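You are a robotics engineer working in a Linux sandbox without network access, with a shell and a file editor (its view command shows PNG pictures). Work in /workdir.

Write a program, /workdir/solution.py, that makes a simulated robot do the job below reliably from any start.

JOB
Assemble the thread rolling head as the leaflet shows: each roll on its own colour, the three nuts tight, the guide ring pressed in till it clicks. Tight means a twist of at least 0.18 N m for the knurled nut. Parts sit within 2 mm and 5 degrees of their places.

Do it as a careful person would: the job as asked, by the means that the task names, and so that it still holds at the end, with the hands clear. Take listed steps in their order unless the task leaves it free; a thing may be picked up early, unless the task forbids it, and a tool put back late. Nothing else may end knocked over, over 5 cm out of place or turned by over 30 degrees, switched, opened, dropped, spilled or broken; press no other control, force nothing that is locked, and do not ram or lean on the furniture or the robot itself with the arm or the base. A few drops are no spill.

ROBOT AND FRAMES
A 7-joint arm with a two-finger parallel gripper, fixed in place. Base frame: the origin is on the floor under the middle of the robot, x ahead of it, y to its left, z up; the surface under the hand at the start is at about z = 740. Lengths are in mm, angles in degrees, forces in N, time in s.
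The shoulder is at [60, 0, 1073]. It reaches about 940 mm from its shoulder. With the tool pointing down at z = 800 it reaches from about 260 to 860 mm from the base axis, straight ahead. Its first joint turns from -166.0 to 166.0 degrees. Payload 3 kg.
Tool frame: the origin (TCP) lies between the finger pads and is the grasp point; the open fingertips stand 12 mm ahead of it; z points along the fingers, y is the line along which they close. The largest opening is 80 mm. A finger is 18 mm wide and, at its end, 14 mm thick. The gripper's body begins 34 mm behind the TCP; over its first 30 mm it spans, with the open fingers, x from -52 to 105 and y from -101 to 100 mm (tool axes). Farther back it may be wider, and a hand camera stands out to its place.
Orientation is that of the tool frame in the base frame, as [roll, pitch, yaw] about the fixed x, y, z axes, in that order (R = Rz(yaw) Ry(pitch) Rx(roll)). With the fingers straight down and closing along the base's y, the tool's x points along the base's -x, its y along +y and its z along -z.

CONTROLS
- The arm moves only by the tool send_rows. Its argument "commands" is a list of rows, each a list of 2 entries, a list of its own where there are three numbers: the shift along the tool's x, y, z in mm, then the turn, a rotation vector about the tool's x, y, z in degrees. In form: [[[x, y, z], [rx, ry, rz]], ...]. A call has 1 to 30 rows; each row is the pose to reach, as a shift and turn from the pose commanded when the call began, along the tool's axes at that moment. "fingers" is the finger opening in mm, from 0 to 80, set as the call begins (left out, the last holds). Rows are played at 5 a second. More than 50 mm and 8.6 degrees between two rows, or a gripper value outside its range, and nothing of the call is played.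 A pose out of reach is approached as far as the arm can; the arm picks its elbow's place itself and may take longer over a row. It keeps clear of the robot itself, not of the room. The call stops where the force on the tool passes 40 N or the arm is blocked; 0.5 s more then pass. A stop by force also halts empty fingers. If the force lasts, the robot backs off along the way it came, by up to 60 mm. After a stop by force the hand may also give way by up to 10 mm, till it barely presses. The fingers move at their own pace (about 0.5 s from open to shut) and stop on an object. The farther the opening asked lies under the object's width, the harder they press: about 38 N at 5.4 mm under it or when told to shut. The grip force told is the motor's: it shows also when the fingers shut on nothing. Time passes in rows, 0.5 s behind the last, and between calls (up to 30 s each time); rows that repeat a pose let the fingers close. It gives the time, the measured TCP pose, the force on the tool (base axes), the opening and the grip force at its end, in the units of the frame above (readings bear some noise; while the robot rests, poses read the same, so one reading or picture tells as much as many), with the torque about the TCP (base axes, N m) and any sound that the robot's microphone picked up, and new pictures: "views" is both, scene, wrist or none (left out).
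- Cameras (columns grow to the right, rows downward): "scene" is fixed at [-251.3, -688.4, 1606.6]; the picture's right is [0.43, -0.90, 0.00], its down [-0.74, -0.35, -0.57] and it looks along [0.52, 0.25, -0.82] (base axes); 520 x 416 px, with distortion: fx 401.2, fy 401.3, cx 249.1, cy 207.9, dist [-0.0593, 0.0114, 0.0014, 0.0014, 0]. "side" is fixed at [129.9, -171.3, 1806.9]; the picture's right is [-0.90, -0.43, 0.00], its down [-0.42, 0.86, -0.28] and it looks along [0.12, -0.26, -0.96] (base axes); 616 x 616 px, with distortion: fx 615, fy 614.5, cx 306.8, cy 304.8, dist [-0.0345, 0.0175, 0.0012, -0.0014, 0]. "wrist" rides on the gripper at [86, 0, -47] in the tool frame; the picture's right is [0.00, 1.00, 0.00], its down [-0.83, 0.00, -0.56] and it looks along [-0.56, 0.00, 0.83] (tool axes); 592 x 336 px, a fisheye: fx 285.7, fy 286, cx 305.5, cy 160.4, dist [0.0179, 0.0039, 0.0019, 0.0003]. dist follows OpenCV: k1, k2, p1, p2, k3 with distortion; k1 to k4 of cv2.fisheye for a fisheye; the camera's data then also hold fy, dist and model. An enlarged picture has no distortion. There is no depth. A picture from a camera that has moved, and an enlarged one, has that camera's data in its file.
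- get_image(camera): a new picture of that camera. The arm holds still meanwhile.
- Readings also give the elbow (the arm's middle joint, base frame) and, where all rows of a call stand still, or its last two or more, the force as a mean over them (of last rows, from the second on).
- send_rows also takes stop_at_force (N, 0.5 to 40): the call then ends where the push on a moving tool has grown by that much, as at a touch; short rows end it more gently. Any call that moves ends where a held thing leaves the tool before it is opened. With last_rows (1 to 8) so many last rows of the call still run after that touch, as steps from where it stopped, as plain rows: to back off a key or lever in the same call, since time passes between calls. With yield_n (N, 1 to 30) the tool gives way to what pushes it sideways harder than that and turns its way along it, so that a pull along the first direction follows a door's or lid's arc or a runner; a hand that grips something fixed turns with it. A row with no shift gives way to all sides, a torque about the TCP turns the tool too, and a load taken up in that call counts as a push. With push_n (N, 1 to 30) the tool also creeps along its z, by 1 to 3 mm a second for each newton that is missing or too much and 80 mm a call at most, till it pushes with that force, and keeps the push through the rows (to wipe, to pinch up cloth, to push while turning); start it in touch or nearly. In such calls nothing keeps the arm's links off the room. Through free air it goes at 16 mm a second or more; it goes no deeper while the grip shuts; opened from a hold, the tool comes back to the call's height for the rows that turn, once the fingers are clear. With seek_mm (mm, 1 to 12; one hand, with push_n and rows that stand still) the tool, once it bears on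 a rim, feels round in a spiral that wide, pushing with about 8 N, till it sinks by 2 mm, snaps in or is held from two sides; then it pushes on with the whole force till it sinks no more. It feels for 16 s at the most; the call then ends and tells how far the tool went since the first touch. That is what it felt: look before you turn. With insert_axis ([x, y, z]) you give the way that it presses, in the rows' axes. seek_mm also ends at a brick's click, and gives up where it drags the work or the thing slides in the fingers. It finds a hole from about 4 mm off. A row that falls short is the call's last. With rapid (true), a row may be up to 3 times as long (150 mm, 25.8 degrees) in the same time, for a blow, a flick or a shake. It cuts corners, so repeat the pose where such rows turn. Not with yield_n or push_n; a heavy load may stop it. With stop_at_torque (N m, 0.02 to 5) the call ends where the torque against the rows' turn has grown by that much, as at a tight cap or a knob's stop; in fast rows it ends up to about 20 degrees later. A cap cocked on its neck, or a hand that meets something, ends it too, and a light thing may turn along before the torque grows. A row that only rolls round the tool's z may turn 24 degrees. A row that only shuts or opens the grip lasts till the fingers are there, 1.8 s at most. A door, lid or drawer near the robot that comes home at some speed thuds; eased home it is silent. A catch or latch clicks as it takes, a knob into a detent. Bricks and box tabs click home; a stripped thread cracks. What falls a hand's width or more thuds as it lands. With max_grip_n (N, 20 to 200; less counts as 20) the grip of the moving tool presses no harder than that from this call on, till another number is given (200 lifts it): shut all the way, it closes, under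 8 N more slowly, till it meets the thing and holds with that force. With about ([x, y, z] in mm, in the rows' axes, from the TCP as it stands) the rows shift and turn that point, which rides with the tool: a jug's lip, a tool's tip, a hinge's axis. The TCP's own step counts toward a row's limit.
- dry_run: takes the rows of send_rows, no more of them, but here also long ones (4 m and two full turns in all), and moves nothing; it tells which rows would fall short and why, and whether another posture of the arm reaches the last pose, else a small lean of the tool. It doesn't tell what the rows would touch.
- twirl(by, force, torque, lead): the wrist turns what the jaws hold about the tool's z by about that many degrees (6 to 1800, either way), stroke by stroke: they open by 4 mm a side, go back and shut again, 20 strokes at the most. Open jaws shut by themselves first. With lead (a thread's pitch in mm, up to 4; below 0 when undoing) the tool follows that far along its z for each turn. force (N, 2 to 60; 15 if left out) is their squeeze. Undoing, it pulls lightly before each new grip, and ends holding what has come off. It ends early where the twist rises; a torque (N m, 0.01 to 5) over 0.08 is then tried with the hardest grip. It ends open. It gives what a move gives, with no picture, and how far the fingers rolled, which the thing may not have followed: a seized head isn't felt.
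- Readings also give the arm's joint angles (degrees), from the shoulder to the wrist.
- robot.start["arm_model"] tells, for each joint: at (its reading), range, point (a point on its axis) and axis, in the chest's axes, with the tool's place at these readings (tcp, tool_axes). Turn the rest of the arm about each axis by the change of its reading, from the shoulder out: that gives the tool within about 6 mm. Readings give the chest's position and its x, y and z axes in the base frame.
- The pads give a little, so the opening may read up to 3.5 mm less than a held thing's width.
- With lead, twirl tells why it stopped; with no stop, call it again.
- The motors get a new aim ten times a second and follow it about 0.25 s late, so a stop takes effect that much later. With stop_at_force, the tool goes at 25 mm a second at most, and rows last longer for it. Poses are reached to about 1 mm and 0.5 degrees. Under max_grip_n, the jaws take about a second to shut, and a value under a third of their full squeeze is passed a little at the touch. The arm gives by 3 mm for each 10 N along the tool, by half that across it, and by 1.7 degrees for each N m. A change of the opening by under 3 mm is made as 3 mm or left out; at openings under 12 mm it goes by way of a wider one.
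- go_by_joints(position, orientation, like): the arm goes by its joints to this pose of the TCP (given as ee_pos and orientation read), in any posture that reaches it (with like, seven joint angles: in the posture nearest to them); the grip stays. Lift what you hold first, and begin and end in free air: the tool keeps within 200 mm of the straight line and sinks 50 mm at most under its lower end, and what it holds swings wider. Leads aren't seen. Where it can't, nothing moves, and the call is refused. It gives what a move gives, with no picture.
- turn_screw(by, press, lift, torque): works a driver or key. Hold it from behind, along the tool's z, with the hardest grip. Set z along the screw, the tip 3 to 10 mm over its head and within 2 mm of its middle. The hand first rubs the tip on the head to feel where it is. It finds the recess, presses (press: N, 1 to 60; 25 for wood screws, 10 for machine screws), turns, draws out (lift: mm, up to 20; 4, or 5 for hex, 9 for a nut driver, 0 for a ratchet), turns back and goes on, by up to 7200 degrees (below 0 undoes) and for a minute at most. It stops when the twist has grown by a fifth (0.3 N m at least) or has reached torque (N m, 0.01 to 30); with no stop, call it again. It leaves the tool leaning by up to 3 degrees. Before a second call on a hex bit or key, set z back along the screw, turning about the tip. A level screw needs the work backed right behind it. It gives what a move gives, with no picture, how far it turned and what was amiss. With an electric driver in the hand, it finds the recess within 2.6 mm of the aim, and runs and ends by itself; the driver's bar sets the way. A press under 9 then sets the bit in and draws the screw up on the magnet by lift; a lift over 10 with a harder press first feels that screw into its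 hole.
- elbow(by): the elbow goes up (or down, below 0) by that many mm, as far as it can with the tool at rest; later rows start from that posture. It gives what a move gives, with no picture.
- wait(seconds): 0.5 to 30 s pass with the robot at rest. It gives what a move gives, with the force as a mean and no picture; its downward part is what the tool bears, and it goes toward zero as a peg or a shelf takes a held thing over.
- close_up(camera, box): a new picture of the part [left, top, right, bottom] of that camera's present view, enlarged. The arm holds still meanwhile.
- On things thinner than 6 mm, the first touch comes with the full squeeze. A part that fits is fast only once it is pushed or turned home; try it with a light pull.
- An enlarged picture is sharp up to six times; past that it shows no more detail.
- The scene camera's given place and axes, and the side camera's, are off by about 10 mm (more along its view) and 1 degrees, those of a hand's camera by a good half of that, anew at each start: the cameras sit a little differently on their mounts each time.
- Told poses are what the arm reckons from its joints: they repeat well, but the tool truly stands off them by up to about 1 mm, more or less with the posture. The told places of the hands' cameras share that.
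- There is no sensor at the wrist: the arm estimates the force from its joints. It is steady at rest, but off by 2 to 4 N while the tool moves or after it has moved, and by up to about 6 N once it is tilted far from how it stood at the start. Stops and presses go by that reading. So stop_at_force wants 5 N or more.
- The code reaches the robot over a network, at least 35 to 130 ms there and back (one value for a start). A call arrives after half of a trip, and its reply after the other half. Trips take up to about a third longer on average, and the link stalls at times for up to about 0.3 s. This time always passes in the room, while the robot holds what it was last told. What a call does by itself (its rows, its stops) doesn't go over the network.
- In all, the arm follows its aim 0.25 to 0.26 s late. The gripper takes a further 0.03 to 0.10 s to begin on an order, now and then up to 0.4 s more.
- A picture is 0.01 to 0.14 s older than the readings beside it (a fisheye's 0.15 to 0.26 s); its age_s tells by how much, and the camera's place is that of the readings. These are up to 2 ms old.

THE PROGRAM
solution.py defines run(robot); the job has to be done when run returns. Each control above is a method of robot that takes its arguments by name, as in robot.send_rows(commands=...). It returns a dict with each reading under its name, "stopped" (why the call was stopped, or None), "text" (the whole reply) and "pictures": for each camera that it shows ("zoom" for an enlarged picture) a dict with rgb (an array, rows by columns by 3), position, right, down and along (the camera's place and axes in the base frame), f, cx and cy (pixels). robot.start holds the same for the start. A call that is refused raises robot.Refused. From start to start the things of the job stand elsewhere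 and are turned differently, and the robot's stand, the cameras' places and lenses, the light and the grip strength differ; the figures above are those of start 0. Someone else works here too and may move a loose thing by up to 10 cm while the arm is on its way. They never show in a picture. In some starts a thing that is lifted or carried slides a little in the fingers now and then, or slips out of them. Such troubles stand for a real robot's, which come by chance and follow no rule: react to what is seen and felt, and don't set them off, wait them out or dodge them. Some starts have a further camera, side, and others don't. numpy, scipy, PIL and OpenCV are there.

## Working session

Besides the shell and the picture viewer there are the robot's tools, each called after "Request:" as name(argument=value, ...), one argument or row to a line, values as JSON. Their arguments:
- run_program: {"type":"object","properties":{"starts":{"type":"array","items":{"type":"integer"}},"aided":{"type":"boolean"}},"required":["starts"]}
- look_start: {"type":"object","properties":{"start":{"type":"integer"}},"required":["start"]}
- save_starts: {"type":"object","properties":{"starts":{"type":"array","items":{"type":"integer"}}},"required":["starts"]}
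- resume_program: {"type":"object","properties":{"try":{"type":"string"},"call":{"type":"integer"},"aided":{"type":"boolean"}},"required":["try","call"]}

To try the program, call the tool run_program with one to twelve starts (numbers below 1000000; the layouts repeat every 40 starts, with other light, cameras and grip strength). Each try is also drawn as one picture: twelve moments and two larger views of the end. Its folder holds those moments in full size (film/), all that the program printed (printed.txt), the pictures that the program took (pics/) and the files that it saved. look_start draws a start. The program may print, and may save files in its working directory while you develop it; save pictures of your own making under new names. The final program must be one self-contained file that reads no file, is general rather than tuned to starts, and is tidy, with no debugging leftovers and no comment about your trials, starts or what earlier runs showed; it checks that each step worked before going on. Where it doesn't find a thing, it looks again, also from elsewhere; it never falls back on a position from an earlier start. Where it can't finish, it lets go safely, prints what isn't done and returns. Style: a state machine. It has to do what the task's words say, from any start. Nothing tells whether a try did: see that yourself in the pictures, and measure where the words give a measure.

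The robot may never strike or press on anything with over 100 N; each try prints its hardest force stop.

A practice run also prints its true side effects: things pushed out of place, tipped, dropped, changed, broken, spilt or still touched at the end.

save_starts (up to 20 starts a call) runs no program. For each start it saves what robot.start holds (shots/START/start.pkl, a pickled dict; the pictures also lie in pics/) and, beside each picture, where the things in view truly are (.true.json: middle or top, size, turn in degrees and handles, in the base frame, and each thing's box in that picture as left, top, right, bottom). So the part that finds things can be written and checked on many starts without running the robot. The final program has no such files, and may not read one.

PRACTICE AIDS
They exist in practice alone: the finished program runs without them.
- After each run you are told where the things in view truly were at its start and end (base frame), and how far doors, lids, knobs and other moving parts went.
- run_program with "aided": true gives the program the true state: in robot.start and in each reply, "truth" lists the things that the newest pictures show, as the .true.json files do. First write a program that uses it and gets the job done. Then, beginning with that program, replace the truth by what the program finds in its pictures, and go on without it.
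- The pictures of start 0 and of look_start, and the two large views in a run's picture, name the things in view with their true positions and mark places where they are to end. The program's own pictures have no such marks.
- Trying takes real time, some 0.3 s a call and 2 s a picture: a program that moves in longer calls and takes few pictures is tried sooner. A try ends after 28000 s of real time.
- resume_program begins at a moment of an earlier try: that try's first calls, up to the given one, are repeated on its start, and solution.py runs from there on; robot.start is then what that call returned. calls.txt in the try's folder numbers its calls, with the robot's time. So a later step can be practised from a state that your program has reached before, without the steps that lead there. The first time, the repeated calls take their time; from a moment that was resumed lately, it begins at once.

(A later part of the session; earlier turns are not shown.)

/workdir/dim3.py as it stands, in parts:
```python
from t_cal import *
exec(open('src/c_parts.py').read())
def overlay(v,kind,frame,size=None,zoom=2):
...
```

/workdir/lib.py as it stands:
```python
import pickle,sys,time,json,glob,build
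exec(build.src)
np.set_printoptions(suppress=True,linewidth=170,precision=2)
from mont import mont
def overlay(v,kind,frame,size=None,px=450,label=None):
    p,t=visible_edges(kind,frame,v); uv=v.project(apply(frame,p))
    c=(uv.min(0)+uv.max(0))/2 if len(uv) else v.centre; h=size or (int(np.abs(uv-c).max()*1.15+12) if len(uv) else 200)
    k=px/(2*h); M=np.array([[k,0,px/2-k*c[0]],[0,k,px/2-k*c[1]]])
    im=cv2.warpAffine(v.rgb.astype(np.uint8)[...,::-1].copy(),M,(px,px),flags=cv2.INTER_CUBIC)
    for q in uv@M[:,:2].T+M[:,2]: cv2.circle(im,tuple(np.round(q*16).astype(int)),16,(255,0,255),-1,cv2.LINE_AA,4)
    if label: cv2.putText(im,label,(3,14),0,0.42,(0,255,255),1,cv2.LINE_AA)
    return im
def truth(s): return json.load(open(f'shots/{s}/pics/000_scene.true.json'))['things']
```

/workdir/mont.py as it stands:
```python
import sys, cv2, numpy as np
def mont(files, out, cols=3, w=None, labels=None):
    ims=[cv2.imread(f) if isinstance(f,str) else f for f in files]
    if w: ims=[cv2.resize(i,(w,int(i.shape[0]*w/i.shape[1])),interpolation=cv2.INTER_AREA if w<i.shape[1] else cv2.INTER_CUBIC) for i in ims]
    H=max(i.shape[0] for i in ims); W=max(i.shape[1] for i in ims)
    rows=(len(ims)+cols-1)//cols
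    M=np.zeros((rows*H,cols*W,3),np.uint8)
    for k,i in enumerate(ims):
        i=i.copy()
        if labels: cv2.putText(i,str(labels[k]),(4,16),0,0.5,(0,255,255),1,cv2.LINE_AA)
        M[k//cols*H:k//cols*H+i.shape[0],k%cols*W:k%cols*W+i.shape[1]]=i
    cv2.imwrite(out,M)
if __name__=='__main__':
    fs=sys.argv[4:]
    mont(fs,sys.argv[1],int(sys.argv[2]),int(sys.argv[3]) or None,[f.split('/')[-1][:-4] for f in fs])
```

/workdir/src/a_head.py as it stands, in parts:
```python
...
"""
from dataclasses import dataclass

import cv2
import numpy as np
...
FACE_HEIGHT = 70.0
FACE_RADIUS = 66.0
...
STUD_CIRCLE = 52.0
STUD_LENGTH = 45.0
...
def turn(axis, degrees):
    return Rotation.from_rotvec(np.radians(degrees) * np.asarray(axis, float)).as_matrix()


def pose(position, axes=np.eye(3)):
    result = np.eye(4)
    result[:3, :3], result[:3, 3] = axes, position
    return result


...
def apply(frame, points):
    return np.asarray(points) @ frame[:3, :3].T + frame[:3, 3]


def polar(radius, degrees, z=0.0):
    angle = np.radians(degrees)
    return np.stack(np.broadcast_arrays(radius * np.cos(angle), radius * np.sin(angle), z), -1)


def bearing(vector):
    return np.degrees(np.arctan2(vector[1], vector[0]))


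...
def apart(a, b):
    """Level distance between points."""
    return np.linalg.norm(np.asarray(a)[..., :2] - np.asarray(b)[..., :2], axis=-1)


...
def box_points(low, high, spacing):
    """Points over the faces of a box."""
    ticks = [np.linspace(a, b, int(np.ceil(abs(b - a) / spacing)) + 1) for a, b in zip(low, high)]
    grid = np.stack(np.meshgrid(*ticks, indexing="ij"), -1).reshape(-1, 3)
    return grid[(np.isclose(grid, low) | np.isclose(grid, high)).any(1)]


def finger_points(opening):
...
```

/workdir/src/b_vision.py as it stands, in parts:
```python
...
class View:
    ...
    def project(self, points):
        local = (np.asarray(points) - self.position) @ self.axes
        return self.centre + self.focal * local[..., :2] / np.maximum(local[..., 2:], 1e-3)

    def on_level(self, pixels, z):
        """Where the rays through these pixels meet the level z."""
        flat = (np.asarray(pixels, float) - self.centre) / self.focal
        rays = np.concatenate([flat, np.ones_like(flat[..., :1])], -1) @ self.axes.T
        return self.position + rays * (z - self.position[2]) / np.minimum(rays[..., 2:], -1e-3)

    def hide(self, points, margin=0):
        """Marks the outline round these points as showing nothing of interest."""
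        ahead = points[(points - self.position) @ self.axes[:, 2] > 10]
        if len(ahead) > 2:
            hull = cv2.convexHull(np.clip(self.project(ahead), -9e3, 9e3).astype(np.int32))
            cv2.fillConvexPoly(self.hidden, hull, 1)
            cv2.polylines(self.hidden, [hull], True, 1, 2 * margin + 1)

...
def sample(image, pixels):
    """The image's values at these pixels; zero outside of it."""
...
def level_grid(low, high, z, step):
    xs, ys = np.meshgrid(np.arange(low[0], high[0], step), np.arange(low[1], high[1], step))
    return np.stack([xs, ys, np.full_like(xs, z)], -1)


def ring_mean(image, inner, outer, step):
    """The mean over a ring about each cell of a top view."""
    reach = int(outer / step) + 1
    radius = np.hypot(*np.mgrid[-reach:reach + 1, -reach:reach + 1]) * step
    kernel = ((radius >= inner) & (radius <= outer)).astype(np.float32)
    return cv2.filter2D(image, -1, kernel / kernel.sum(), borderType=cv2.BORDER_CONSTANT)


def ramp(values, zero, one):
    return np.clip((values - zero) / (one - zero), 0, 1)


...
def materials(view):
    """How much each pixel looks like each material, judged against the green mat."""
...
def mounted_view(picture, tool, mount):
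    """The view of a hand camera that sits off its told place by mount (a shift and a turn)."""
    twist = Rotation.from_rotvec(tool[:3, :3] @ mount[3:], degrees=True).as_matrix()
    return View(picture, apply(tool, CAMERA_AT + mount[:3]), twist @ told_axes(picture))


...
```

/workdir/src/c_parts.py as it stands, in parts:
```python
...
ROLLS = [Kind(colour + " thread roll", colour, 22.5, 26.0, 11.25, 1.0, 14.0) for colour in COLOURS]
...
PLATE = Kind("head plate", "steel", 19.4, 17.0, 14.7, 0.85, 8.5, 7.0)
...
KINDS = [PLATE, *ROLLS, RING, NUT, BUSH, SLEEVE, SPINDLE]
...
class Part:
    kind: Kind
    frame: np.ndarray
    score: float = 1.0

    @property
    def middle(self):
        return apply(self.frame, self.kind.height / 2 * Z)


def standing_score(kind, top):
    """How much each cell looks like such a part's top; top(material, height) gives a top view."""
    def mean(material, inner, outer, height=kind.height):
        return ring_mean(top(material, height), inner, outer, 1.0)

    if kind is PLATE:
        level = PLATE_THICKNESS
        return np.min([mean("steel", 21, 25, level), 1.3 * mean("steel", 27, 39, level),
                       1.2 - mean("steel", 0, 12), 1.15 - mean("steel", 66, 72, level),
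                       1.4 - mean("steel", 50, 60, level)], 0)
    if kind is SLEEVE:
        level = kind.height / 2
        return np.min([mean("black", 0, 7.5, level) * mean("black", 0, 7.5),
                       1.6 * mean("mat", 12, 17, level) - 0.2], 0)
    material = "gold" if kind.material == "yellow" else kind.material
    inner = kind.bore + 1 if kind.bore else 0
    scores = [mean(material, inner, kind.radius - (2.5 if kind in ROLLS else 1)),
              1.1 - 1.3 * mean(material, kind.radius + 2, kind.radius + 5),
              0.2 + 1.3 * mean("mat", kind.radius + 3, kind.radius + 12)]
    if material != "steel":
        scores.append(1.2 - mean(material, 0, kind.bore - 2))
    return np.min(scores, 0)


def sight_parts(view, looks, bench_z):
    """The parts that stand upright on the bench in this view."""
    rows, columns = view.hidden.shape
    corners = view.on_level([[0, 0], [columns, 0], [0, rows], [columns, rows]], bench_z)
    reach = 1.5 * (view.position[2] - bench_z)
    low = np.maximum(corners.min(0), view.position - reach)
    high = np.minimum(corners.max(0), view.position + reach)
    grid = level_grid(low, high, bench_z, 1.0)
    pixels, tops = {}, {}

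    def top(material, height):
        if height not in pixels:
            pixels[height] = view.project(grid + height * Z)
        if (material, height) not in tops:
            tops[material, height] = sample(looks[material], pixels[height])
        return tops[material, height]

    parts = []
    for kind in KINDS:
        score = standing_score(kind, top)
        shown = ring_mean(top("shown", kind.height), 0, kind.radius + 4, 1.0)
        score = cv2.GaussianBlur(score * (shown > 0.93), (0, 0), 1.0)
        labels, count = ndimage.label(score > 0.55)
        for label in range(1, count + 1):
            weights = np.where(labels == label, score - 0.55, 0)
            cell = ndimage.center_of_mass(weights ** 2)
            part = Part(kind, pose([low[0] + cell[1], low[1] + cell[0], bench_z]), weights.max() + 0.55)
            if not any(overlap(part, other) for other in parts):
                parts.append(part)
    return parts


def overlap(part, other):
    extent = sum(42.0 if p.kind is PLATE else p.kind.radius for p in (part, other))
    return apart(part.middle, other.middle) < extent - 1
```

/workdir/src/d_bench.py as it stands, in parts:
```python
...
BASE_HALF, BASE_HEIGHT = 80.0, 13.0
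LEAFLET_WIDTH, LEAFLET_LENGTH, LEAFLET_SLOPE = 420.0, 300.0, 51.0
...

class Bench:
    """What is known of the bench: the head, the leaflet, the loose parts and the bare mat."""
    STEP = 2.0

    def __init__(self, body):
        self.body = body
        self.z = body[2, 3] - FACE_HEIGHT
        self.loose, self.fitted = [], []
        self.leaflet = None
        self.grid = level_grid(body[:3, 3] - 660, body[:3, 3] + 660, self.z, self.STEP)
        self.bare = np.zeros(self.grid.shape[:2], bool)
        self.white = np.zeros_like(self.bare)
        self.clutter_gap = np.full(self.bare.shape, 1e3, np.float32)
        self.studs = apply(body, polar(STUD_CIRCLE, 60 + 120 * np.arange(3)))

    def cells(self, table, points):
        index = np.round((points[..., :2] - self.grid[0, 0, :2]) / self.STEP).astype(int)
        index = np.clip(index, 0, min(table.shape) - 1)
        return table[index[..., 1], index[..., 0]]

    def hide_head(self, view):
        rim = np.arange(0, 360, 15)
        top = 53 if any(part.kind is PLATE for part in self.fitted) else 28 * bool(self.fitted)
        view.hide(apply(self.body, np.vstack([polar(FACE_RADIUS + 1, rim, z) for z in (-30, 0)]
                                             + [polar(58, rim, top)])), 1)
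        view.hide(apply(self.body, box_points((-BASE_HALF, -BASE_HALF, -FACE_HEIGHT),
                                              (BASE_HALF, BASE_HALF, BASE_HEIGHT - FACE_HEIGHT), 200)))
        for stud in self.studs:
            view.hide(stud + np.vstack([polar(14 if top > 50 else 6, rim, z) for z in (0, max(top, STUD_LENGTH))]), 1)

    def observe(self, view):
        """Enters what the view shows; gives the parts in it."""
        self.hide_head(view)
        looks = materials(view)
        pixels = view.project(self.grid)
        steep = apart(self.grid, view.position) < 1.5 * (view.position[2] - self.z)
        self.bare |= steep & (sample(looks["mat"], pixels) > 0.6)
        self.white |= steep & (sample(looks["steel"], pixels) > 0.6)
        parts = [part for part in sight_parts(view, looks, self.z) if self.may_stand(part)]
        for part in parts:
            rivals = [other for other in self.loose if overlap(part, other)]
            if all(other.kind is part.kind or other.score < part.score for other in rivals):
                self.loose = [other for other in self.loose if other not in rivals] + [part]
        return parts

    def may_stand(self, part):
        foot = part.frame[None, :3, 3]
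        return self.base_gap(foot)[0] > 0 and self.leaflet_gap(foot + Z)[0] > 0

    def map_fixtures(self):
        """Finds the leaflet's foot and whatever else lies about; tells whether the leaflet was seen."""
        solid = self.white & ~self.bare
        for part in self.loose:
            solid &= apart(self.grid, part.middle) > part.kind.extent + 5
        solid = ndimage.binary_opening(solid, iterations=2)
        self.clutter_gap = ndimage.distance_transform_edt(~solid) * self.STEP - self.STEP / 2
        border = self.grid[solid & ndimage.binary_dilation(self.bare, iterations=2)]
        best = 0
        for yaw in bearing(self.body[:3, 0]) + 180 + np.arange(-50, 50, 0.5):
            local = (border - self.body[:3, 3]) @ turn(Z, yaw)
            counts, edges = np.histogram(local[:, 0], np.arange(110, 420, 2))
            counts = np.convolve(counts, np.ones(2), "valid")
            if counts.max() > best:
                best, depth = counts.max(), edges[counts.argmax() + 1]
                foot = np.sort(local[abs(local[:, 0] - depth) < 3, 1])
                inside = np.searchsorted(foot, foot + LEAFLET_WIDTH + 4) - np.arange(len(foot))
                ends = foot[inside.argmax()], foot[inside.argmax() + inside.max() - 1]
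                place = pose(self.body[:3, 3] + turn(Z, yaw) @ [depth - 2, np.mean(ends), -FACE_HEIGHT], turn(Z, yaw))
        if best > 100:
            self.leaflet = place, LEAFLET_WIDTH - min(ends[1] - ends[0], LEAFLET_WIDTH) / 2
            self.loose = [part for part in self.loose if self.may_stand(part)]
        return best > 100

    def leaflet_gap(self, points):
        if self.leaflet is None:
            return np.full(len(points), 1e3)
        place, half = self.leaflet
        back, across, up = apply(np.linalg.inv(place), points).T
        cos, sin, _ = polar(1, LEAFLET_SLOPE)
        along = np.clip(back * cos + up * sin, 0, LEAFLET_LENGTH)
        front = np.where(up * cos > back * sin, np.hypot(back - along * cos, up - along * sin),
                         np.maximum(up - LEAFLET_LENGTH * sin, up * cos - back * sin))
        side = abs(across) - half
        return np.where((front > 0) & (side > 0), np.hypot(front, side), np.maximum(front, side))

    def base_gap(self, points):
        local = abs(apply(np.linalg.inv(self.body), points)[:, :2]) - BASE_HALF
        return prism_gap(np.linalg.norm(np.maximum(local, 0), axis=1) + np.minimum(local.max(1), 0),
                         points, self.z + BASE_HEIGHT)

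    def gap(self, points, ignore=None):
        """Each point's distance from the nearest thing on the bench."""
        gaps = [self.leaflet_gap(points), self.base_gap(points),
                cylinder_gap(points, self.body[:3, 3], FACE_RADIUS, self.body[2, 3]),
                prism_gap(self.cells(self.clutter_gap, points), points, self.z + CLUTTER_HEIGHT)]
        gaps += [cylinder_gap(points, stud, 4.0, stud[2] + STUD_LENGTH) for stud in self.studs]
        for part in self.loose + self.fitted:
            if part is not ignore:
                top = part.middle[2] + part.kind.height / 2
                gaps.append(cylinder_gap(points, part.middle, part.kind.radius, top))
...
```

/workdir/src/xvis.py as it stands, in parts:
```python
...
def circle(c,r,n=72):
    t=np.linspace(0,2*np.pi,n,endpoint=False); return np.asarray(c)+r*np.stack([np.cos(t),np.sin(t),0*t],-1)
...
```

```bash
cd /workdir && cat src/xbase.py; echo ------; cat solution.py | tail -80; echo ------; cat t_det.py; echo -----; cat t_cal.py
```

```text
import pickle
import numpy as np
from scipy.spatial.transform import Rotation as Rot

def rot(axis, deg):
    return Rot.from_rotvec(np.radians(deg) * np.asarray(axis, float)).as_matrix()

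def down(heading, lean=0.0):
    """Tool axes: fingers down, camera looking toward heading; lean > 0 swings the fingers toward the heading."""
    return rot([0, 0, 1], heading) @ rot([0, 1, 0], -lean) @ np.diag([-1.0, 1.0, -1.0])

class Arm:
    def __init__(self, robot):
        self.robot = robot
        self.log = []
        self.take(robot.start)
    def take(self, r):
        self.r = r
        self.p = np.array(r['ee_pos'], float)
        self.R = Rot.from_euler('xyz', r['orientation'], degrees=True).as_matrix()
        return r
    def rows(self, p, R, step=45, turn=8):
        d = self.R.T @ (np.asarray(p) - self.p)
        w = Rot.from_matrix(self.R.T @ R).as_rotvec(degrees=True)
        n = int(max(1, np.ceil(np.linalg.norm(d) / step), np.ceil(np.linalg.norm(w) / turn)))
        return [[(d * k / n).tolist(), (w * k / n).tolist()] for k in range(1, n + 1)]
    def go(self, p, R=None, step=45, **kw):
        R = self.R if R is None else R
        while True:
            rows = self.rows(p, R, step)
            r = self.take(self.robot.send_rows(commands=rows[:30], **kw))
            if len(rows) <= 30 or r['stopped']:
                return r
    def pic(self, box=None):
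        if box is None:
            r = self.robot.get_image(camera='wrist'); c = r['pictures']['wrist']
        else:
            r = self.robot.close_up(camera='wrist', box=[int(v) for v in box]); c = r['pictures']['zoom']
        if 'ee_pos' in r: self.take(r)
        self.keys=list(r)
        self.log.append(dict(cam=c, p=self.p.copy(), R=self.R.copy(), truth=r.get('truth'), q=self.r['joint angles'], box=box))
        return c
    def save(self):
        pickle.dump(self.log, open('log.pkl', 'wb'))
CAM = np.array([86, 0, -47.5])
def view_pose(target, heading, elev_lean, dist):
    """Pose with the camera axis on target; elev_lean: lean of the tool."""
    R = down(heading, elev_lean)
    along = R @ np.array([-0.562, 0, 0.827])
    return np.asarray(target) - dist * along - R @ CAM, R
------
    def onplane(s,uv,z):
        d=s.rays(uv); return s.p+d*((z-s.p[2])/d[...,2])[...,None]
    def sample(s,uv,img=None):
        img=s.rgb if img is None else img
        uv=np.asarray(uv,np.float32); sh=uv.shape[:-1]; m=uv.reshape(-1,sh[-1],2) if len(sh)>1 else uv[None]
        o=cv2.remap(img.astype(np.float32),m[...,0],m[...,1],cv2.INTER_LINEAR)
        return o.reshape(sh+o.shape[2:])
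    def ortho(s,c,z,half,res):
        g=np.arange(-half,half+1e-6,res); X,Y=np.meshgrid(c[0]+g,c[1]-g)
        return s.sample(s.project(np.stack([X,Y,np.full_like(X,z)],-1)))
def circle(c,r,n=72):
    t=np.linspace(0,2*np.pi,n,endpoint=False); return np.asarray(c)+r*np.stack([np.cos(t),np.sin(t),0*t],-1)
def colour(rgb,name):
    r,g,b=[rgb[...,i].astype(np.float32) for i in range(3)]
    return {'red':r-np.maximum(g,b),'yellow':np.minimum(r,g)-b,'blue':b-np.maximum(r,g*0.9)}[name]
def ring_edges(v,img,c,r,sign,span=2.0,n=72,z=None):
    """subpixel edge pixels around a circle; sign=+1: brighter outside"""
    t=np.linspace(0,2*np.pi,n,endpoint=False); u=np.stack([np.cos(t),np.sin(t),0*t],-1)
    s=np.linspace(-span,span,41)
    P=np.asarray(c)+(r+s)[None,:,None]*u[:,None,:]
    I=v.sample(v.project(P),img)
    g=ndi.gaussian_filter1d(I,2.0,axis=1,order=1,mode='nearest')*sign
    k=np.clip(g.argmax(1),1,39); i=np.arange(n); a,b,cc=g[i,k-1],g[i,k],g[i,k+1]
    off=s[k]+(s[1]-s[0])*np.clip(0.5*(a-cc)/np.minimum(a-2*b+cc,-1e-6),-1,1)
    ok=(b>0.5*np.median(b))&(k>1)&(k<39)
    return v.project(np.asarray(c)+(r+off)[:,None]*u)[ok]
def ann(r0,r1,res):
    n=int(r1/res)+1; g=np.arange(-n,n+1)*res; d=np.hypot(*np.meshgrid(g,g)); k=((d>=r0)&(d<=r1)).astype(np.float32); return k/k.sum()
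def find_body(v,z=810):
    res=2.0; xs=np.arange(-500,1000,res); ys=np.arange(-1000,1000,res); X,Y=np.meshgrid(xs,ys)
    P=np.stack([X,Y,np.full_like(X,z)],-1); I=v.sample(v.project(P))
    I[((P-v.p)@v.A[:,2])<0.5*np.linalg.norm(P-v.p,axis=2)]=0
    s=I.sum(2)+40
    M=[cv2.filter2D(np.clip(colour(I,n)/s,0,0.2),-1,ann(12,20,res)) for n in ('red','blue','yellow')]
    best=(0,)
    for a in range(0,360,6):
        S=np.min([np.roll(M[j],(-int(round(33*np.sin(np.radians(a+120*j))/res)),-int(round(33*np.cos(np.radians(a+120*j))/res))),(0,1)) for j in range(3)],0)
        i=np.unravel_index(S.argmax(),S.shape)
        if S[i]>best[0]: best=(S[i],X[i],Y[i],a)
    return best
import time
def run(robot):
    a = Arm(robot)
    _, x, y, ang = find_body(View(robot.start['pictures']['scene']))
    body = np.array([x, y, 810.])
    az = np.degrees(np.arctan2(y, x-60))
    p, R = view_pose(body, az, -20, 300)
    t0 = a.r['time_s']
    r = a.take(robot.go_by_joints(position=p.tolist(), orientation=Rot.from_matrix(R).as_euler('xyz', degrees=True).tolist(), like=[az, 0, 0, 120, 0, 70, 0]))
    print('joints', r['joint angles'], r['time_s']-t0, (a.p-p).round(1))
    a.take(robot.wait(seconds=0.5))
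    c = a.pic([305-130, 160-130, 305+130, 160+130])
    _, x, y, ang = find_body(View(c))
    body = np.array([x, y, 810.])
    for h, lean, dist in ((0, -30, 200), (-100, -10, 190), (0, 5, 200), (100, -10, 190), (160, -25, 260)):
        p, R = view_pose(body, az+h, lean, dist)
        p0,R0=a.p,a.R
        if h==160:
            pass
        r = a.go(p, R)
        a.take(robot.wait(seconds=0.5))
        c = a.pic([305-100, 160-100, 305+100, 160+100])
    e = np.array([np.cos(np.radians(ang)), np.sin(np.radians(ang)), 0]); f = np.array([-e[1], e[0], 0])
    p, R = view_pose(body, az+60, -25, 300); a.go(p, R)
    for u in (-340, -115, 115, 340):
        T = body + u*f; T[2] = 740
        h = az + (ang+180-az+180) % 360 - 180
        p, R = view_pose(T, h, -20, 430)
        r = a.go(p, R)
        a.take(robot.wait(seconds=0.5))
        print(r['joint angles'], (a.p-p).round(1))
        a.pic([305-160, 0, 305+160, 320])
    for k, h in enumerate((0, 90)):
        T = body + [0, 0, 130]
        a.go(T, down(az+h), fingers=(80, 30)[k])
        for cam in ('scene',):
            v = View(robot.start['pictures'][cam]); uv = v.project(T+[0,0,50])
            c = robot.close_up(camera=cam, box=[int(uv[0]-65), int(uv[1]-65), int(uv[0]+65), int(uv[1]+65)])['pictures']['zoom']
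            a.log.append(dict(cam=c, p=a.p, R=a.R, fixed=True))
    a.save()
------
from lib import *
ims=[]
for s in (2,4,5,11,14,17):
    L=pickle.load(open(f'runs/006_start{s}/log.pkl','rb')); m,b=pickle.load(open(f'runs/006_start{s}/cal.pkl','rb'))
    B=Bench(b); t=time.time(); T=truth(s); low=[]
    for l in L[6:10]:
        tool=pose(l['p'],l['R']); v=mounted_view(l['cam'],tool,m)
        for f in finger_points(80): v.hide(apply(tool,f),6)
        for p in B.observe(v):
            e=min((apart(p.middle,th['centre']) for th in T if th['name']==p.kind.name),default=0)
            if e>3 and p.kind is not PLATE or e>14 or p.score<0.7: low.append((p.kind.name,round(float(p.score),2),round(float(e),1)))
    t1=time.time()-t; ok=B.map_fixtures()
    print(s,round(t1,1),round(time.time()-t-t1,1),len(B.loose),ok,B.leaflet[1],low)
    print('   missing',[th['name'] for th in T if not any(p.kind.name==th['name'] and apart(p.middle,th['centre'])<14 for p in B.loose)])
    im=np.dstack([B.white*120,B.bare*120,(B.clutter_gap<0)*200]).astype(np.uint8)
    for p in B.loose: cv2.circle(im,tuple(((p.middle[:2]-B.grid[0,0,:2])/2).astype(int)),int(p.kind.extent/2)+1,(255,255,255),1)
    q=apply(B.leaflet[0],[[0,-B.leaflet[1],0],[0,B.leaflet[1],0]]); q=((q[:,:2]-B.grid[0,0,:2])/2).astype(int); cv2.line(im,tuple(q[0]),tuple(q[1]),(0,255,255),1)
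    ims.append(im)
mont(ims,'v/a.png',3,520)
-----
import pickle,sys,time,json
exec(open('src/a_head.py').read()+open('src/b_vision.py').read())
np.set_printoptions(suppress=True,linewidth=170,precision=2)
from mont import mont
def calib(L,idx):
    S=[]
    for i in idx:
        l=L[i]; tool=pose(l['p'],l['R']); v=mounted_view(l['cam'],tool,np.zeros(6))
        c=v.on_level(v.centre,810); b=find_body(v,810,c-110,c+110)
        px=[seat_pixel(v,apply(b,polar(33,120*j)),COLOURS[j]) for j in range(3)]
        if all(p is not None for p in px): S.append((v,tool,np.array(px)))
        else: print('miss',i)
    return solve_mount(S,b)
if __name__=='__main__':
  ims=[]
  for s in (2,4,5,11,14,17):
    L=pickle.load(open(f'runs/006_start{s}/log.pkl','rb'))
    for idx in (range(5),range(6)):
        t=time.time(); m,b,e=calib(L,idx); print(s,m,b[:3,3],round(bearing(b[:3,0]),2),round(e,2),round(time.time()-t,1))
    pickle.dump((m,b),open(f'runs/006_start{s}/cal.pkl','wb'))
    if s in (2,11,14,17):
      for l in L[7:9]:
        M=materials(View(l['cam'])); pal=dict(mat=(0,90,0),steel=(255,255,255),black=(255,0,255),gold=(0,200,255),red=(0,0,255),blue=(255,80,0))
        ims.append(np.clip(sum(M[k][...,None]*np.array(pal[k]) for k in M),0,255).astype(np.uint8))
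  mont(ims,'v/a.png',4,450)
```

```bash
cd /workdir && cat > t_show.py <<'E'
from lib import *
ims=[]
for s in (2,14):
    L=pickle.load(open(f'runs/006_start{s}/log.pkl','rb'))
    for l in L[6:10]: ims.append(l['cam']['rgb'][...,::-1].copy())
mont(ims,'v/a.png',4,480)
E
python3 t_show.py; cat mont.py; python3 mont.py v/b.png 2 760 start0/pics/000_scene.png start0/pics/000_side.png
```

```text
import sys, cv2, numpy as np
def mont(files, out, cols=3, w=None, labels=None):
    ims=[cv2.imread(f) if isinstance(f,str) else f for f in files]
    if w: ims=[cv2.resize(i,(w,int(i.shape[0]*w/i.shape[1])),interpolation=cv2.INTER_AREA if w<i.shape[1] else cv2.INTER_CUBIC) for i in ims]
    H=max(i.shape[0] for i in ims); W=max(i.shape[1] for i in ims)
    rows=(len(ims)+cols-1)//cols
    M=np.zeros((rows*H,cols*W,3),np.uint8)
    for k,i in enumerate(ims):
        i=i.copy()
        if labels: cv2.putText(i,str(labels[k]),(4,16),0,0.5,(0,255,255),1,cv2.LINE_AA)
        M[k//cols*H:k//cols*H+i.shape[0],k%cols*W:k%cols*W+i.shape[1]]=i
    cv2.imwrite(out,M)
if __name__=='__main__':
    fs=sys.argv[4:]
    mont(fs,sys.argv[1],int(sys.argv[2]),int(sys.argv[3]) or None,[f.split('/')[-1][:-4] for f in fs])
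```

View /workdir/v/a.png

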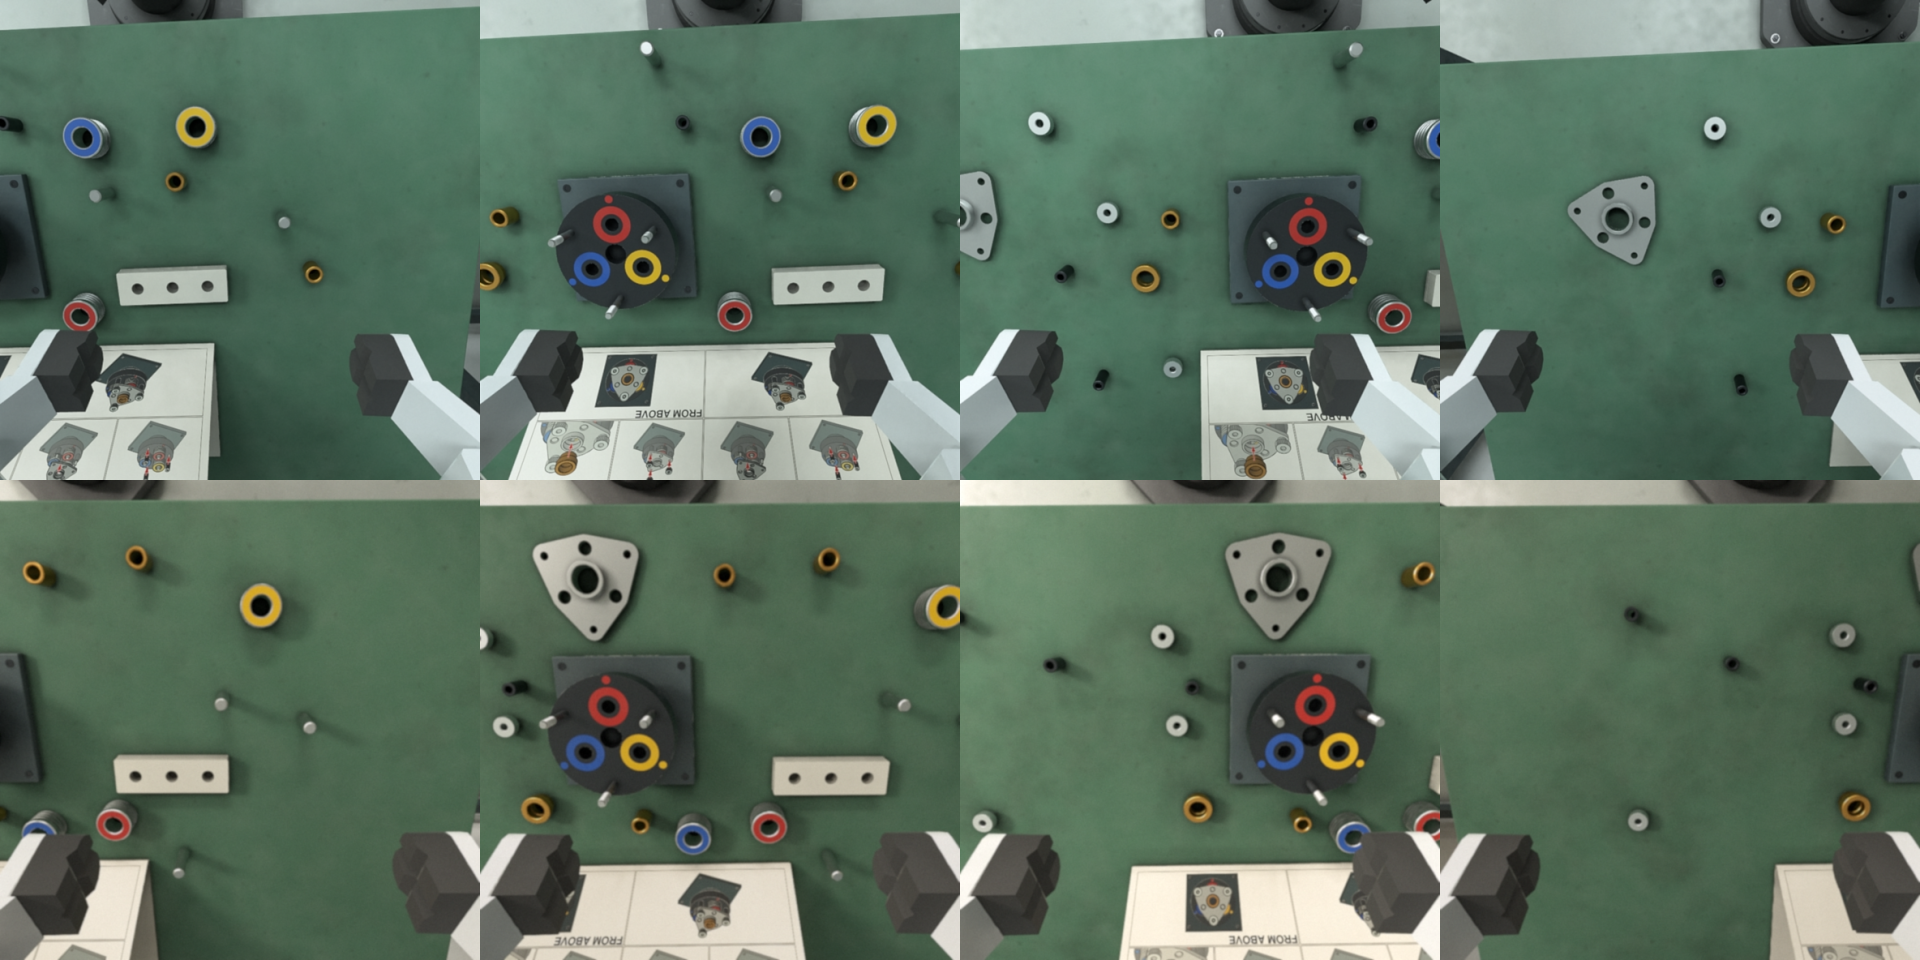

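View /workdir/v/b.png

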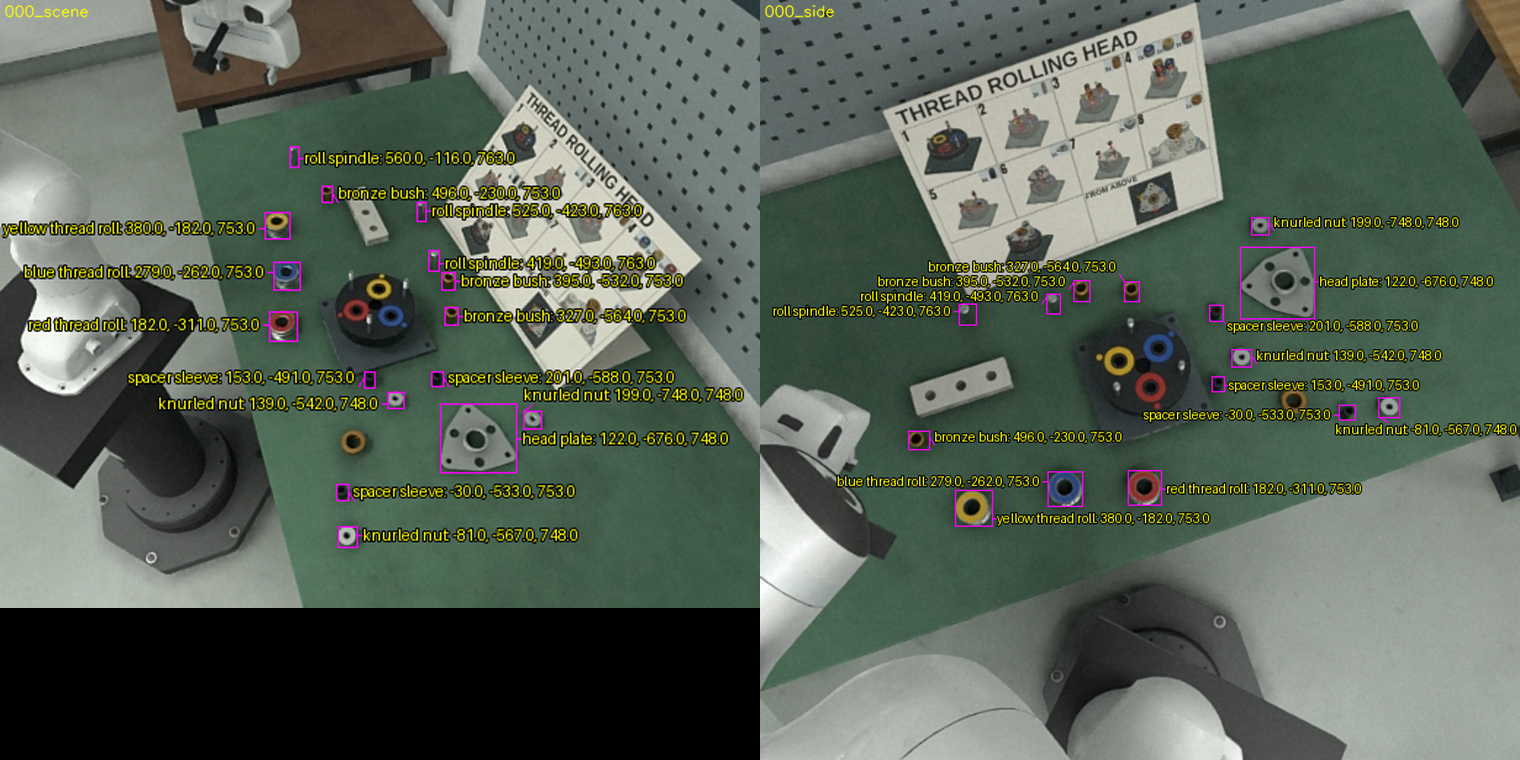

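```bash
cd /workdir && python3 - <<'E'
import re
p='src/d_bench.py'; s=open(p).read()
a=s.index('class Bench:'); b=s.index('    def leaflet_gap')
s=s[:a]+'''class Bench:
    """What is known of the bench: the head, the leaflet, the mat, the parts and other clutter."""
    STEP = 2.0

    def __init__(self, body):
        self.body = body
        self.z = body[2, 3] - FACE_HEIGHT
        self.studs = apply(body, polar(STUD_CIRCLE, 60 + 120 * np.arange(3)))
        self.loose, self.fitted = [], []
        self.leaflet = None
        self.grid = level_grid(body[:3, 3] - 660, body[:3, 3] + 660, self.z, self.STEP)
        self.bare, self.white, self.table = np.zeros((3, *self.grid.shape[:2]), bool)
        self.clutter_gap = np.full(self.bare.shape, 1e3, np.float32)

    def cells(self, table, points):
        index = np.round((points[..., :2] - self.grid[0, 0, :2]) / self.STEP).astype(int)
        index = np.clip(index, 0, min(table.shape) - 1)
        return table[index[..., 1], index[..., 0]]

    def hide_fixtures(self, view):
        rim = np.arange(0, 360, 15)
        top = 54 if any(part.kind is PLATE for part in self.fitted) else 34 * bool(self.fitted)
        view.hide(apply(self.body, np.vstack([polar(FACE_RADIUS + 1, rim, z) for z in (-30, 0)]
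                                             + [polar(56, rim, top)])), 1)
        view.hide(apply(self.body, box_points((-BASE_HALF, -BASE_HALF, -FACE_HEIGHT),
                                              (BASE_HALF, BASE_HALF, BASE_HEIGHT - FACE_HEIGHT), 200)))
        for stud in self.studs:
            view.hide(stud + np.vstack([polar(14 if top > 50 else 8, rim, z) for z in (0, max(top, STUD_LENGTH))]), 1)
        if self.leaflet:
            place, half = self.leaflet
            sheet = box_points((0, -half, 0), (LEAFLET_LENGTH, half, 0), 20) @ turn(Y, -LEAFLET_SLOPE).T
            view.hide(apply(place, np.vstack([sheet, sheet * [1, 1, 0]])))

    def map_ground(self, view):
        """Enters where the view shows bare mat, and where something pale."""
        self.hide_fixtures(view)
        looks = materials(view)
        pixels = view.project(self.grid)
        steep = apart(self.grid, view.position) < 1.5 * (view.position[2] - self.z)
        self.bare |= steep & (sample(looks["mat"], pixels) > 0.6)
        self.white |= steep & (sample(looks["steel"], pixels) > 0.6)

    def map_fixtures(self):
        """Finds the table's outline and the leaflet's foot; tells whether the leaflet was seen."""
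        mat = patch_areas(ndimage.binary_opening(self.bare, iterations=3)) * self.STEP ** 2 > 3e4
        if not mat.any():
            return False
        outline = cv2.convexHull(np.argwhere(mat)[:, ::-1].astype(np.int32))
        self.table = cv2.fillConvexPoly(np.zeros(mat.shape, np.uint8), outline, 1) > 0
        solid = ndimage.binary_opening(self.white & ~self.bare, iterations=2)
        border = self.grid[solid & ndimage.binary_dilation(mat, iterations=2)] - self.body[:3, 3]
        best, leaflet = 110, None
        for yaw in bearing(self.body[:3, 0]) + 180 + np.arange(-50, 50, 0.5):
            back, across, _ = (border @ turn(Z, yaw)).T
            counts, edges = np.histogram(back, np.arange(110, 330, 2))
            counts = np.convolve(counts, np.ones(2), "valid")
            if counts.max() > best:
                best, depth = counts.max(), edges[counts.argmax() + 1]
                foot = np.sort(across[abs(back - depth) < 3])
                inside = np.searchsorted(foot, foot + LEAFLET_WIDTH + 4) - np.arange(len(foot))
                ends = foot[inside.argmax()], foot[inside.argmax() + inside.max() - 1]
                middle = self.body[:3, 3] + turn(Z, yaw) @ [depth - 2, np.mean(ends), -FACE_HEIGHT]
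                leaflet = pose(middle, turn(Z, yaw)), LEAFLET_WIDTH - min(ends[1] - ends[0], LEAFLET_WIDTH) / 2
        self.leaflet = leaflet
        return leaflet is not None

    def map_clutter(self):
        """Enters the pale things that are no parts."""
        solid = self.white & ~self.bare & self.table
        for part in self.loose:
            solid &= apart(self.grid, part.middle) > part.kind.extent + 5
        solid = patch_areas(ndimage.binary_opening(solid, iterations=2)) * self.STEP ** 2 > 1500
        self.clutter_gap = ndimage.distance_transform_edt(~solid) * self.STEP - self.STEP / 2

    def observe(self, view):
        """Brings the list of loose parts up to date with the view; gives the parts in it."""
        self.hide_fixtures(view)
        looks = materials(view)
        self.loose = [part for part in self.loose
                      if sample(looks["mat"], view.project(part.face_points())).mean() < 0.8]
        parts = [part for part in sight_parts(view, looks, self.z) if self.may_stand(part)]
        for part in parts:
            rivals = [other for other in self.loose if overlap(part, other)]
            if all(other.sureness < part.sureness for other in rivals):
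                self.loose = [other for other in self.loose if other not in rivals] + [part]
        return parts

    def may_stand(self, part):
        rim = part.frame[:3, 3] + polar(part.kind.radius - 3, np.arange(0, 360, 45), 1.0)
        return self.cells(self.table, rim).all() and min(self.base_gap(rim).min(), self.leaflet_gap(rim).min()) > 0

'''+s[b:]
open(p,'w').write(s)

p='src/b_vision.py'; s=open(p).read()
s=s.replace('''def ramp(values''','''def patch_areas(mask):
    """For each cell of the mask, the number of cells in its connected patch."""
    labels, _ = ndimage.label(mask)
    return np.bincount(labels.ravel())[labels] * mask


def ramp(values''')
open(p,'w').write(s)

p='src/c_parts.py'; s=open(p).read()
s=s.replace('''    score: float = 1.0

    @property
    def middle(self):
        return apply(self.frame, self.kind.height / 2 * Z)
''','''    sureness: float = 1.0

    @property
    def middle(self):
        return apply(self.frame, self.kind.height / 2 * Z)

    def face_points(self):
        """Points on its top face."""
        kind = self.kind
        return apply(self.frame, polar((kind.radius + kind.bore) / 2, np.arange(0, 360, 30), kind.height))
''')
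s=s.replace('''    scores = [mean(material, inner, kind.radius - (2.5 if kind in ROLLS else 1)),''','''    scores = [mean(material.replace("steel", "small steel"), inner, kind.radius - (2.5 if kind in ROLLS else 1)),''')
a=s.index('def sight_parts'); b=s.index('def overlap')
s=s[:a]+'''def sight_parts(view, looks, bench_z):
    """The parts that stand upright on the bench in this view."""
    rows, columns = view.hidden.shape
    corners = view.on_level([[0, 0], [columns, 0], [0, rows], [columns, rows]], bench_z)
    reach = 1.3 * (view.position[2] - bench_z) + 60
    low = np.maximum(corners.min(0) - 30, view.position - reach)
    high = np.minimum(corners.max(0) + 30, view.position + reach)
    grid = level_grid(low, high, bench_z, 1.0)

    @cache
    def pixels(height):
        return view.project(grid + height * Z)

    @cache
    def top(material, height):
        if material == "small steel":
            return top("steel", height) * (patch_areas(top("steel", height) > 0.3) < 2500)
        return sample(looks[material], pixels(height))

    parts = []
    for kind in KINDS:
        shown = ring_mean(top("shown", kind.height), 0, kind.radius + 3, 1.0)
        score = cv2.GaussianBlur(standing_score(kind, top) * (shown > 0.93), (0, 0), 1.0)
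        labels, _ = ndimage.label(score > 0.55)
        found = []
        for label, window in enumerate(ndimage.find_objects(labels), 1):
            weights = np.where(labels[window] == label, score[window] - 0.55, 0) ** 2
            place = np.tensordot(weights, grid[window], 2) / weights.sum()
            found.append(Part(kind, pose(place), score[window].max()))
        for part in sorted(found, key=lambda part: -part.sureness):
            if not any(overlap(part, other) for other in parts):
                parts.append(part)
    return parts


'''+s[b:]
open(p,'w').write(s)
p='src/a_head.py'; s=open(p).read()
s=s.replace('from dataclasses import dataclass\n','from dataclasses import dataclass\nfrom functools import cache\n')
open(p,'w').write(s)
E
cat > t_det.py <<'E'
from lib import *
ims=[]
for s in (2,4,5,11,14,17):
    L=pickle.load(open(f'runs/006_start{s}/log.pkl','rb')); m,b=pickle.load(open(f'runs/006_start{s}/cal.pkl','rb'))
    B=Bench(b); t=time.time(); T=truth(s); low=[]; V=[]
    for l in L[6:10]:
        tool=pose(l['p'],l['R']); v=mounted_view(l['cam'],tool,m)
        for f in finger_points(80): v.hide(apply(tool,f),6)
        B.map_ground(v); V.append(v)
    ok=B.map_fixtures(); t0=time.time()-t
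    for v in V:
        for p in B.observe(v):
            e=min((apart(p.middle,th['centre']) for th in T if th['name']==p.kind.name),default=0)
            if e>3 and p.kind is not PLATE or e>14 or p.sureness<0.65: low.append((p.kind.name[-7:],round(float(p.sureness),2),round(float(e))))
    B.map_clutter()
    print(s,round(t0,1),round(time.time()-t,1),len(B.loose),ok,B.leaflet and round(B.leaflet[1]),low[:14])
    print('   missing',[th['name'] for th in T if not any(p.kind.name==th['name'] and apart(p.middle,th['centre'])<14 for p in B.loose)])
    im=np.dstack([B.white*120,B.bare*100+B.table*40,(B.clutter_gap<0)*200]).astype(np.uint8)
    for p in B.loose: cv2.circle(im,tuple(((p.middle[:2]-B.grid[0,0,:2])/2).astype(int)),int(p.kind.extent/2)+1,(255,255,255),1)
    if B.leaflet:
        q=apply(B.leaflet[0],[[0,-B.leaflet[1],0],[0,B.leaflet[1],0]]); q=((q[:,:2]-B.grid[0,0,:2])/2).astype(int); cv2.line(im,tuple(q[0]),tuple(q[1]),(0,255,255),1)
    ims.append(im)
mont(ims,'v/a.png',3,520)
E
python3 --version; python3 t_det.py
```

```text
Python 3.13.15
2 0.3 9.6 30 True 210 [('d plate', 0.56, 652), ('led nut', 0.67, 313), ('led nut', 0.6, 804), (' sleeve', 0.8, 11), ('spindle', 0.76, 75), ('spindle', 0.74, 124), ('spindle', 0.57, 271), ('d plate', 0.57, 703), ('ze bush', 0.62, 78), (' sleeve', 0.61, 3), ('spindle', 0.8, 115), ('spindle', 0.7, 134), ('spindle', 0.63, 58), ('d plate', 0.57, 29)]
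   missing []
4 0.3 9.6 31 True 210 [('d plate', 0.56, 585), ('led nut', 0.69, 774), ('led nut', 0.58, 759), ('led nut', 0.56, 789), ('spindle', 0.78, 148), ('spindle', 0.74, 87), ('spindle', 0.6, 229), ('spindle', 0.56, 247), ('d plate', 0.56, 544), (' sleeve', 0.72, 9), ('spindle', 0.67, 78), ('spindle', 0.66, 77), ('led nut', 0.67, 322), ('led nut', 0.59, 333)]
   missing []
5 0.3 9.3 29 True 210 [('d plate', 0.56, 420), ('ad roll', 0.62, 3), ('spindle', 0.81, 71), ('spindle', 0.71, 95), ('spindle', 0.7, 220), ('d plate', 0.57, 427), (' sleeve', 0.76, 7), ('spindle', 0.6, 161), ('spindle', 0.57, 196), ('spindle', 0.56, 249), ('led nut', 0.67, 397), ('ze bush', 0.58, 266), (' sleeve', 0.85, 5), (' sleeve', 0.68, 6)]
   missing []
11 0.3 8.8 29 True 210 [('d plate', 0.56, 456), ('spindle', 0.75, 89), ('spindle', 0.69, 138), ('d plate', 0.58, 463), ('ad roll', 0.65, 5), ('ad roll', 0.59, 355), ('ze bush', 0.72, 3), (' sleeve', 0.86, 5), ('spindle', 0.79, 118), ('spindle', 0.79, 44), ('spindle', 0.66, 145), ('spindle', 0.66, 301), ('spindle', 0.56, 152), ('spindle', 0.56, 137)]
   missing []
14 0.3 6.2 27 True 212 [('d plate', 0.56, 355), ('spindle', 0.68, 248), ('spindle', 0.66, 177), ('d plate', 0.57, 392), ('de ring', 0.58, 0), ('de ring', 0.56, 0), (' sleeve', 0.74, 8), ('spindle', 0.96, 3), ('spindle', 0.76, 202), ('spindle', 0.73, 114), ('spindle', 0.69, 132), ('spindle', 0.63, 431), ('ad roll', 0.6, 534), ('ze bush', 0.63, 1)]
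   missing []
17 0.3 7.5 26 True 212 [('d plate', 0.58, 452), ('spindle', 0.73, 119), ('d plate', 0.58, 461), ('ad roll', 0.61, 4), (' sleeve', 0.62, 8), ('spindle', 0.8, 164), ('spindle', 0.77, 153), ('spindle', 0.68, 263), ('ad roll', 0.59, 424), ('led nut', 0.68, 273), ('led nut', 0.67, 299), (' sleeve', 0.8, 6), (' sleeve', 0.67, 6), ('spindle', 0.76, 48)]
   missing []
```

```bash
cd /workdir && cat > t_det2.py <<'E'
from lib import *
ims=[]
for s in (2,14):
    L=pickle.load(open(f'runs/006_start{s}/log.pkl','rb')); m,b=pickle.load(open(f'runs/006_start{s}/cal.pkl','rb'))
    B=Bench(b); V=[]
    for l in L[6:10]:
        tool=pose(l['p'],l['R']); v=mounted_view(l['cam'],tool,m)
        for f in finger_points(80): v.hide(apply(tool,f),6)
        B.map_ground(v); V.append(v)
    ok=B.map_fixtures()
    for v in V:
        P=B.observe(v)
        im=v.rgb[...,::-1].astype(np.uint8).copy(); im[v.hidden>0]=im[v.hidden>0]//2
        for p in P:
            q=v.project(apply(p.frame,polar(p.kind.radius+2,np.arange(0,360,10),p.kind.height))).astype(np.int32)
            cv2.polylines(im,[q],True,(255,0,255),1); cv2.putText(im,f'{p.kind.name.split()[-1][:3]}{p.sureness:.2f}',tuple(q[0]),0,0.45,(0,255,255),1,cv2.LINE_AA)
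        ims.append(im)
mont(ims,'v/b.png',4,490)
E
python3 t_det2.py
```

```text
(no output)
```

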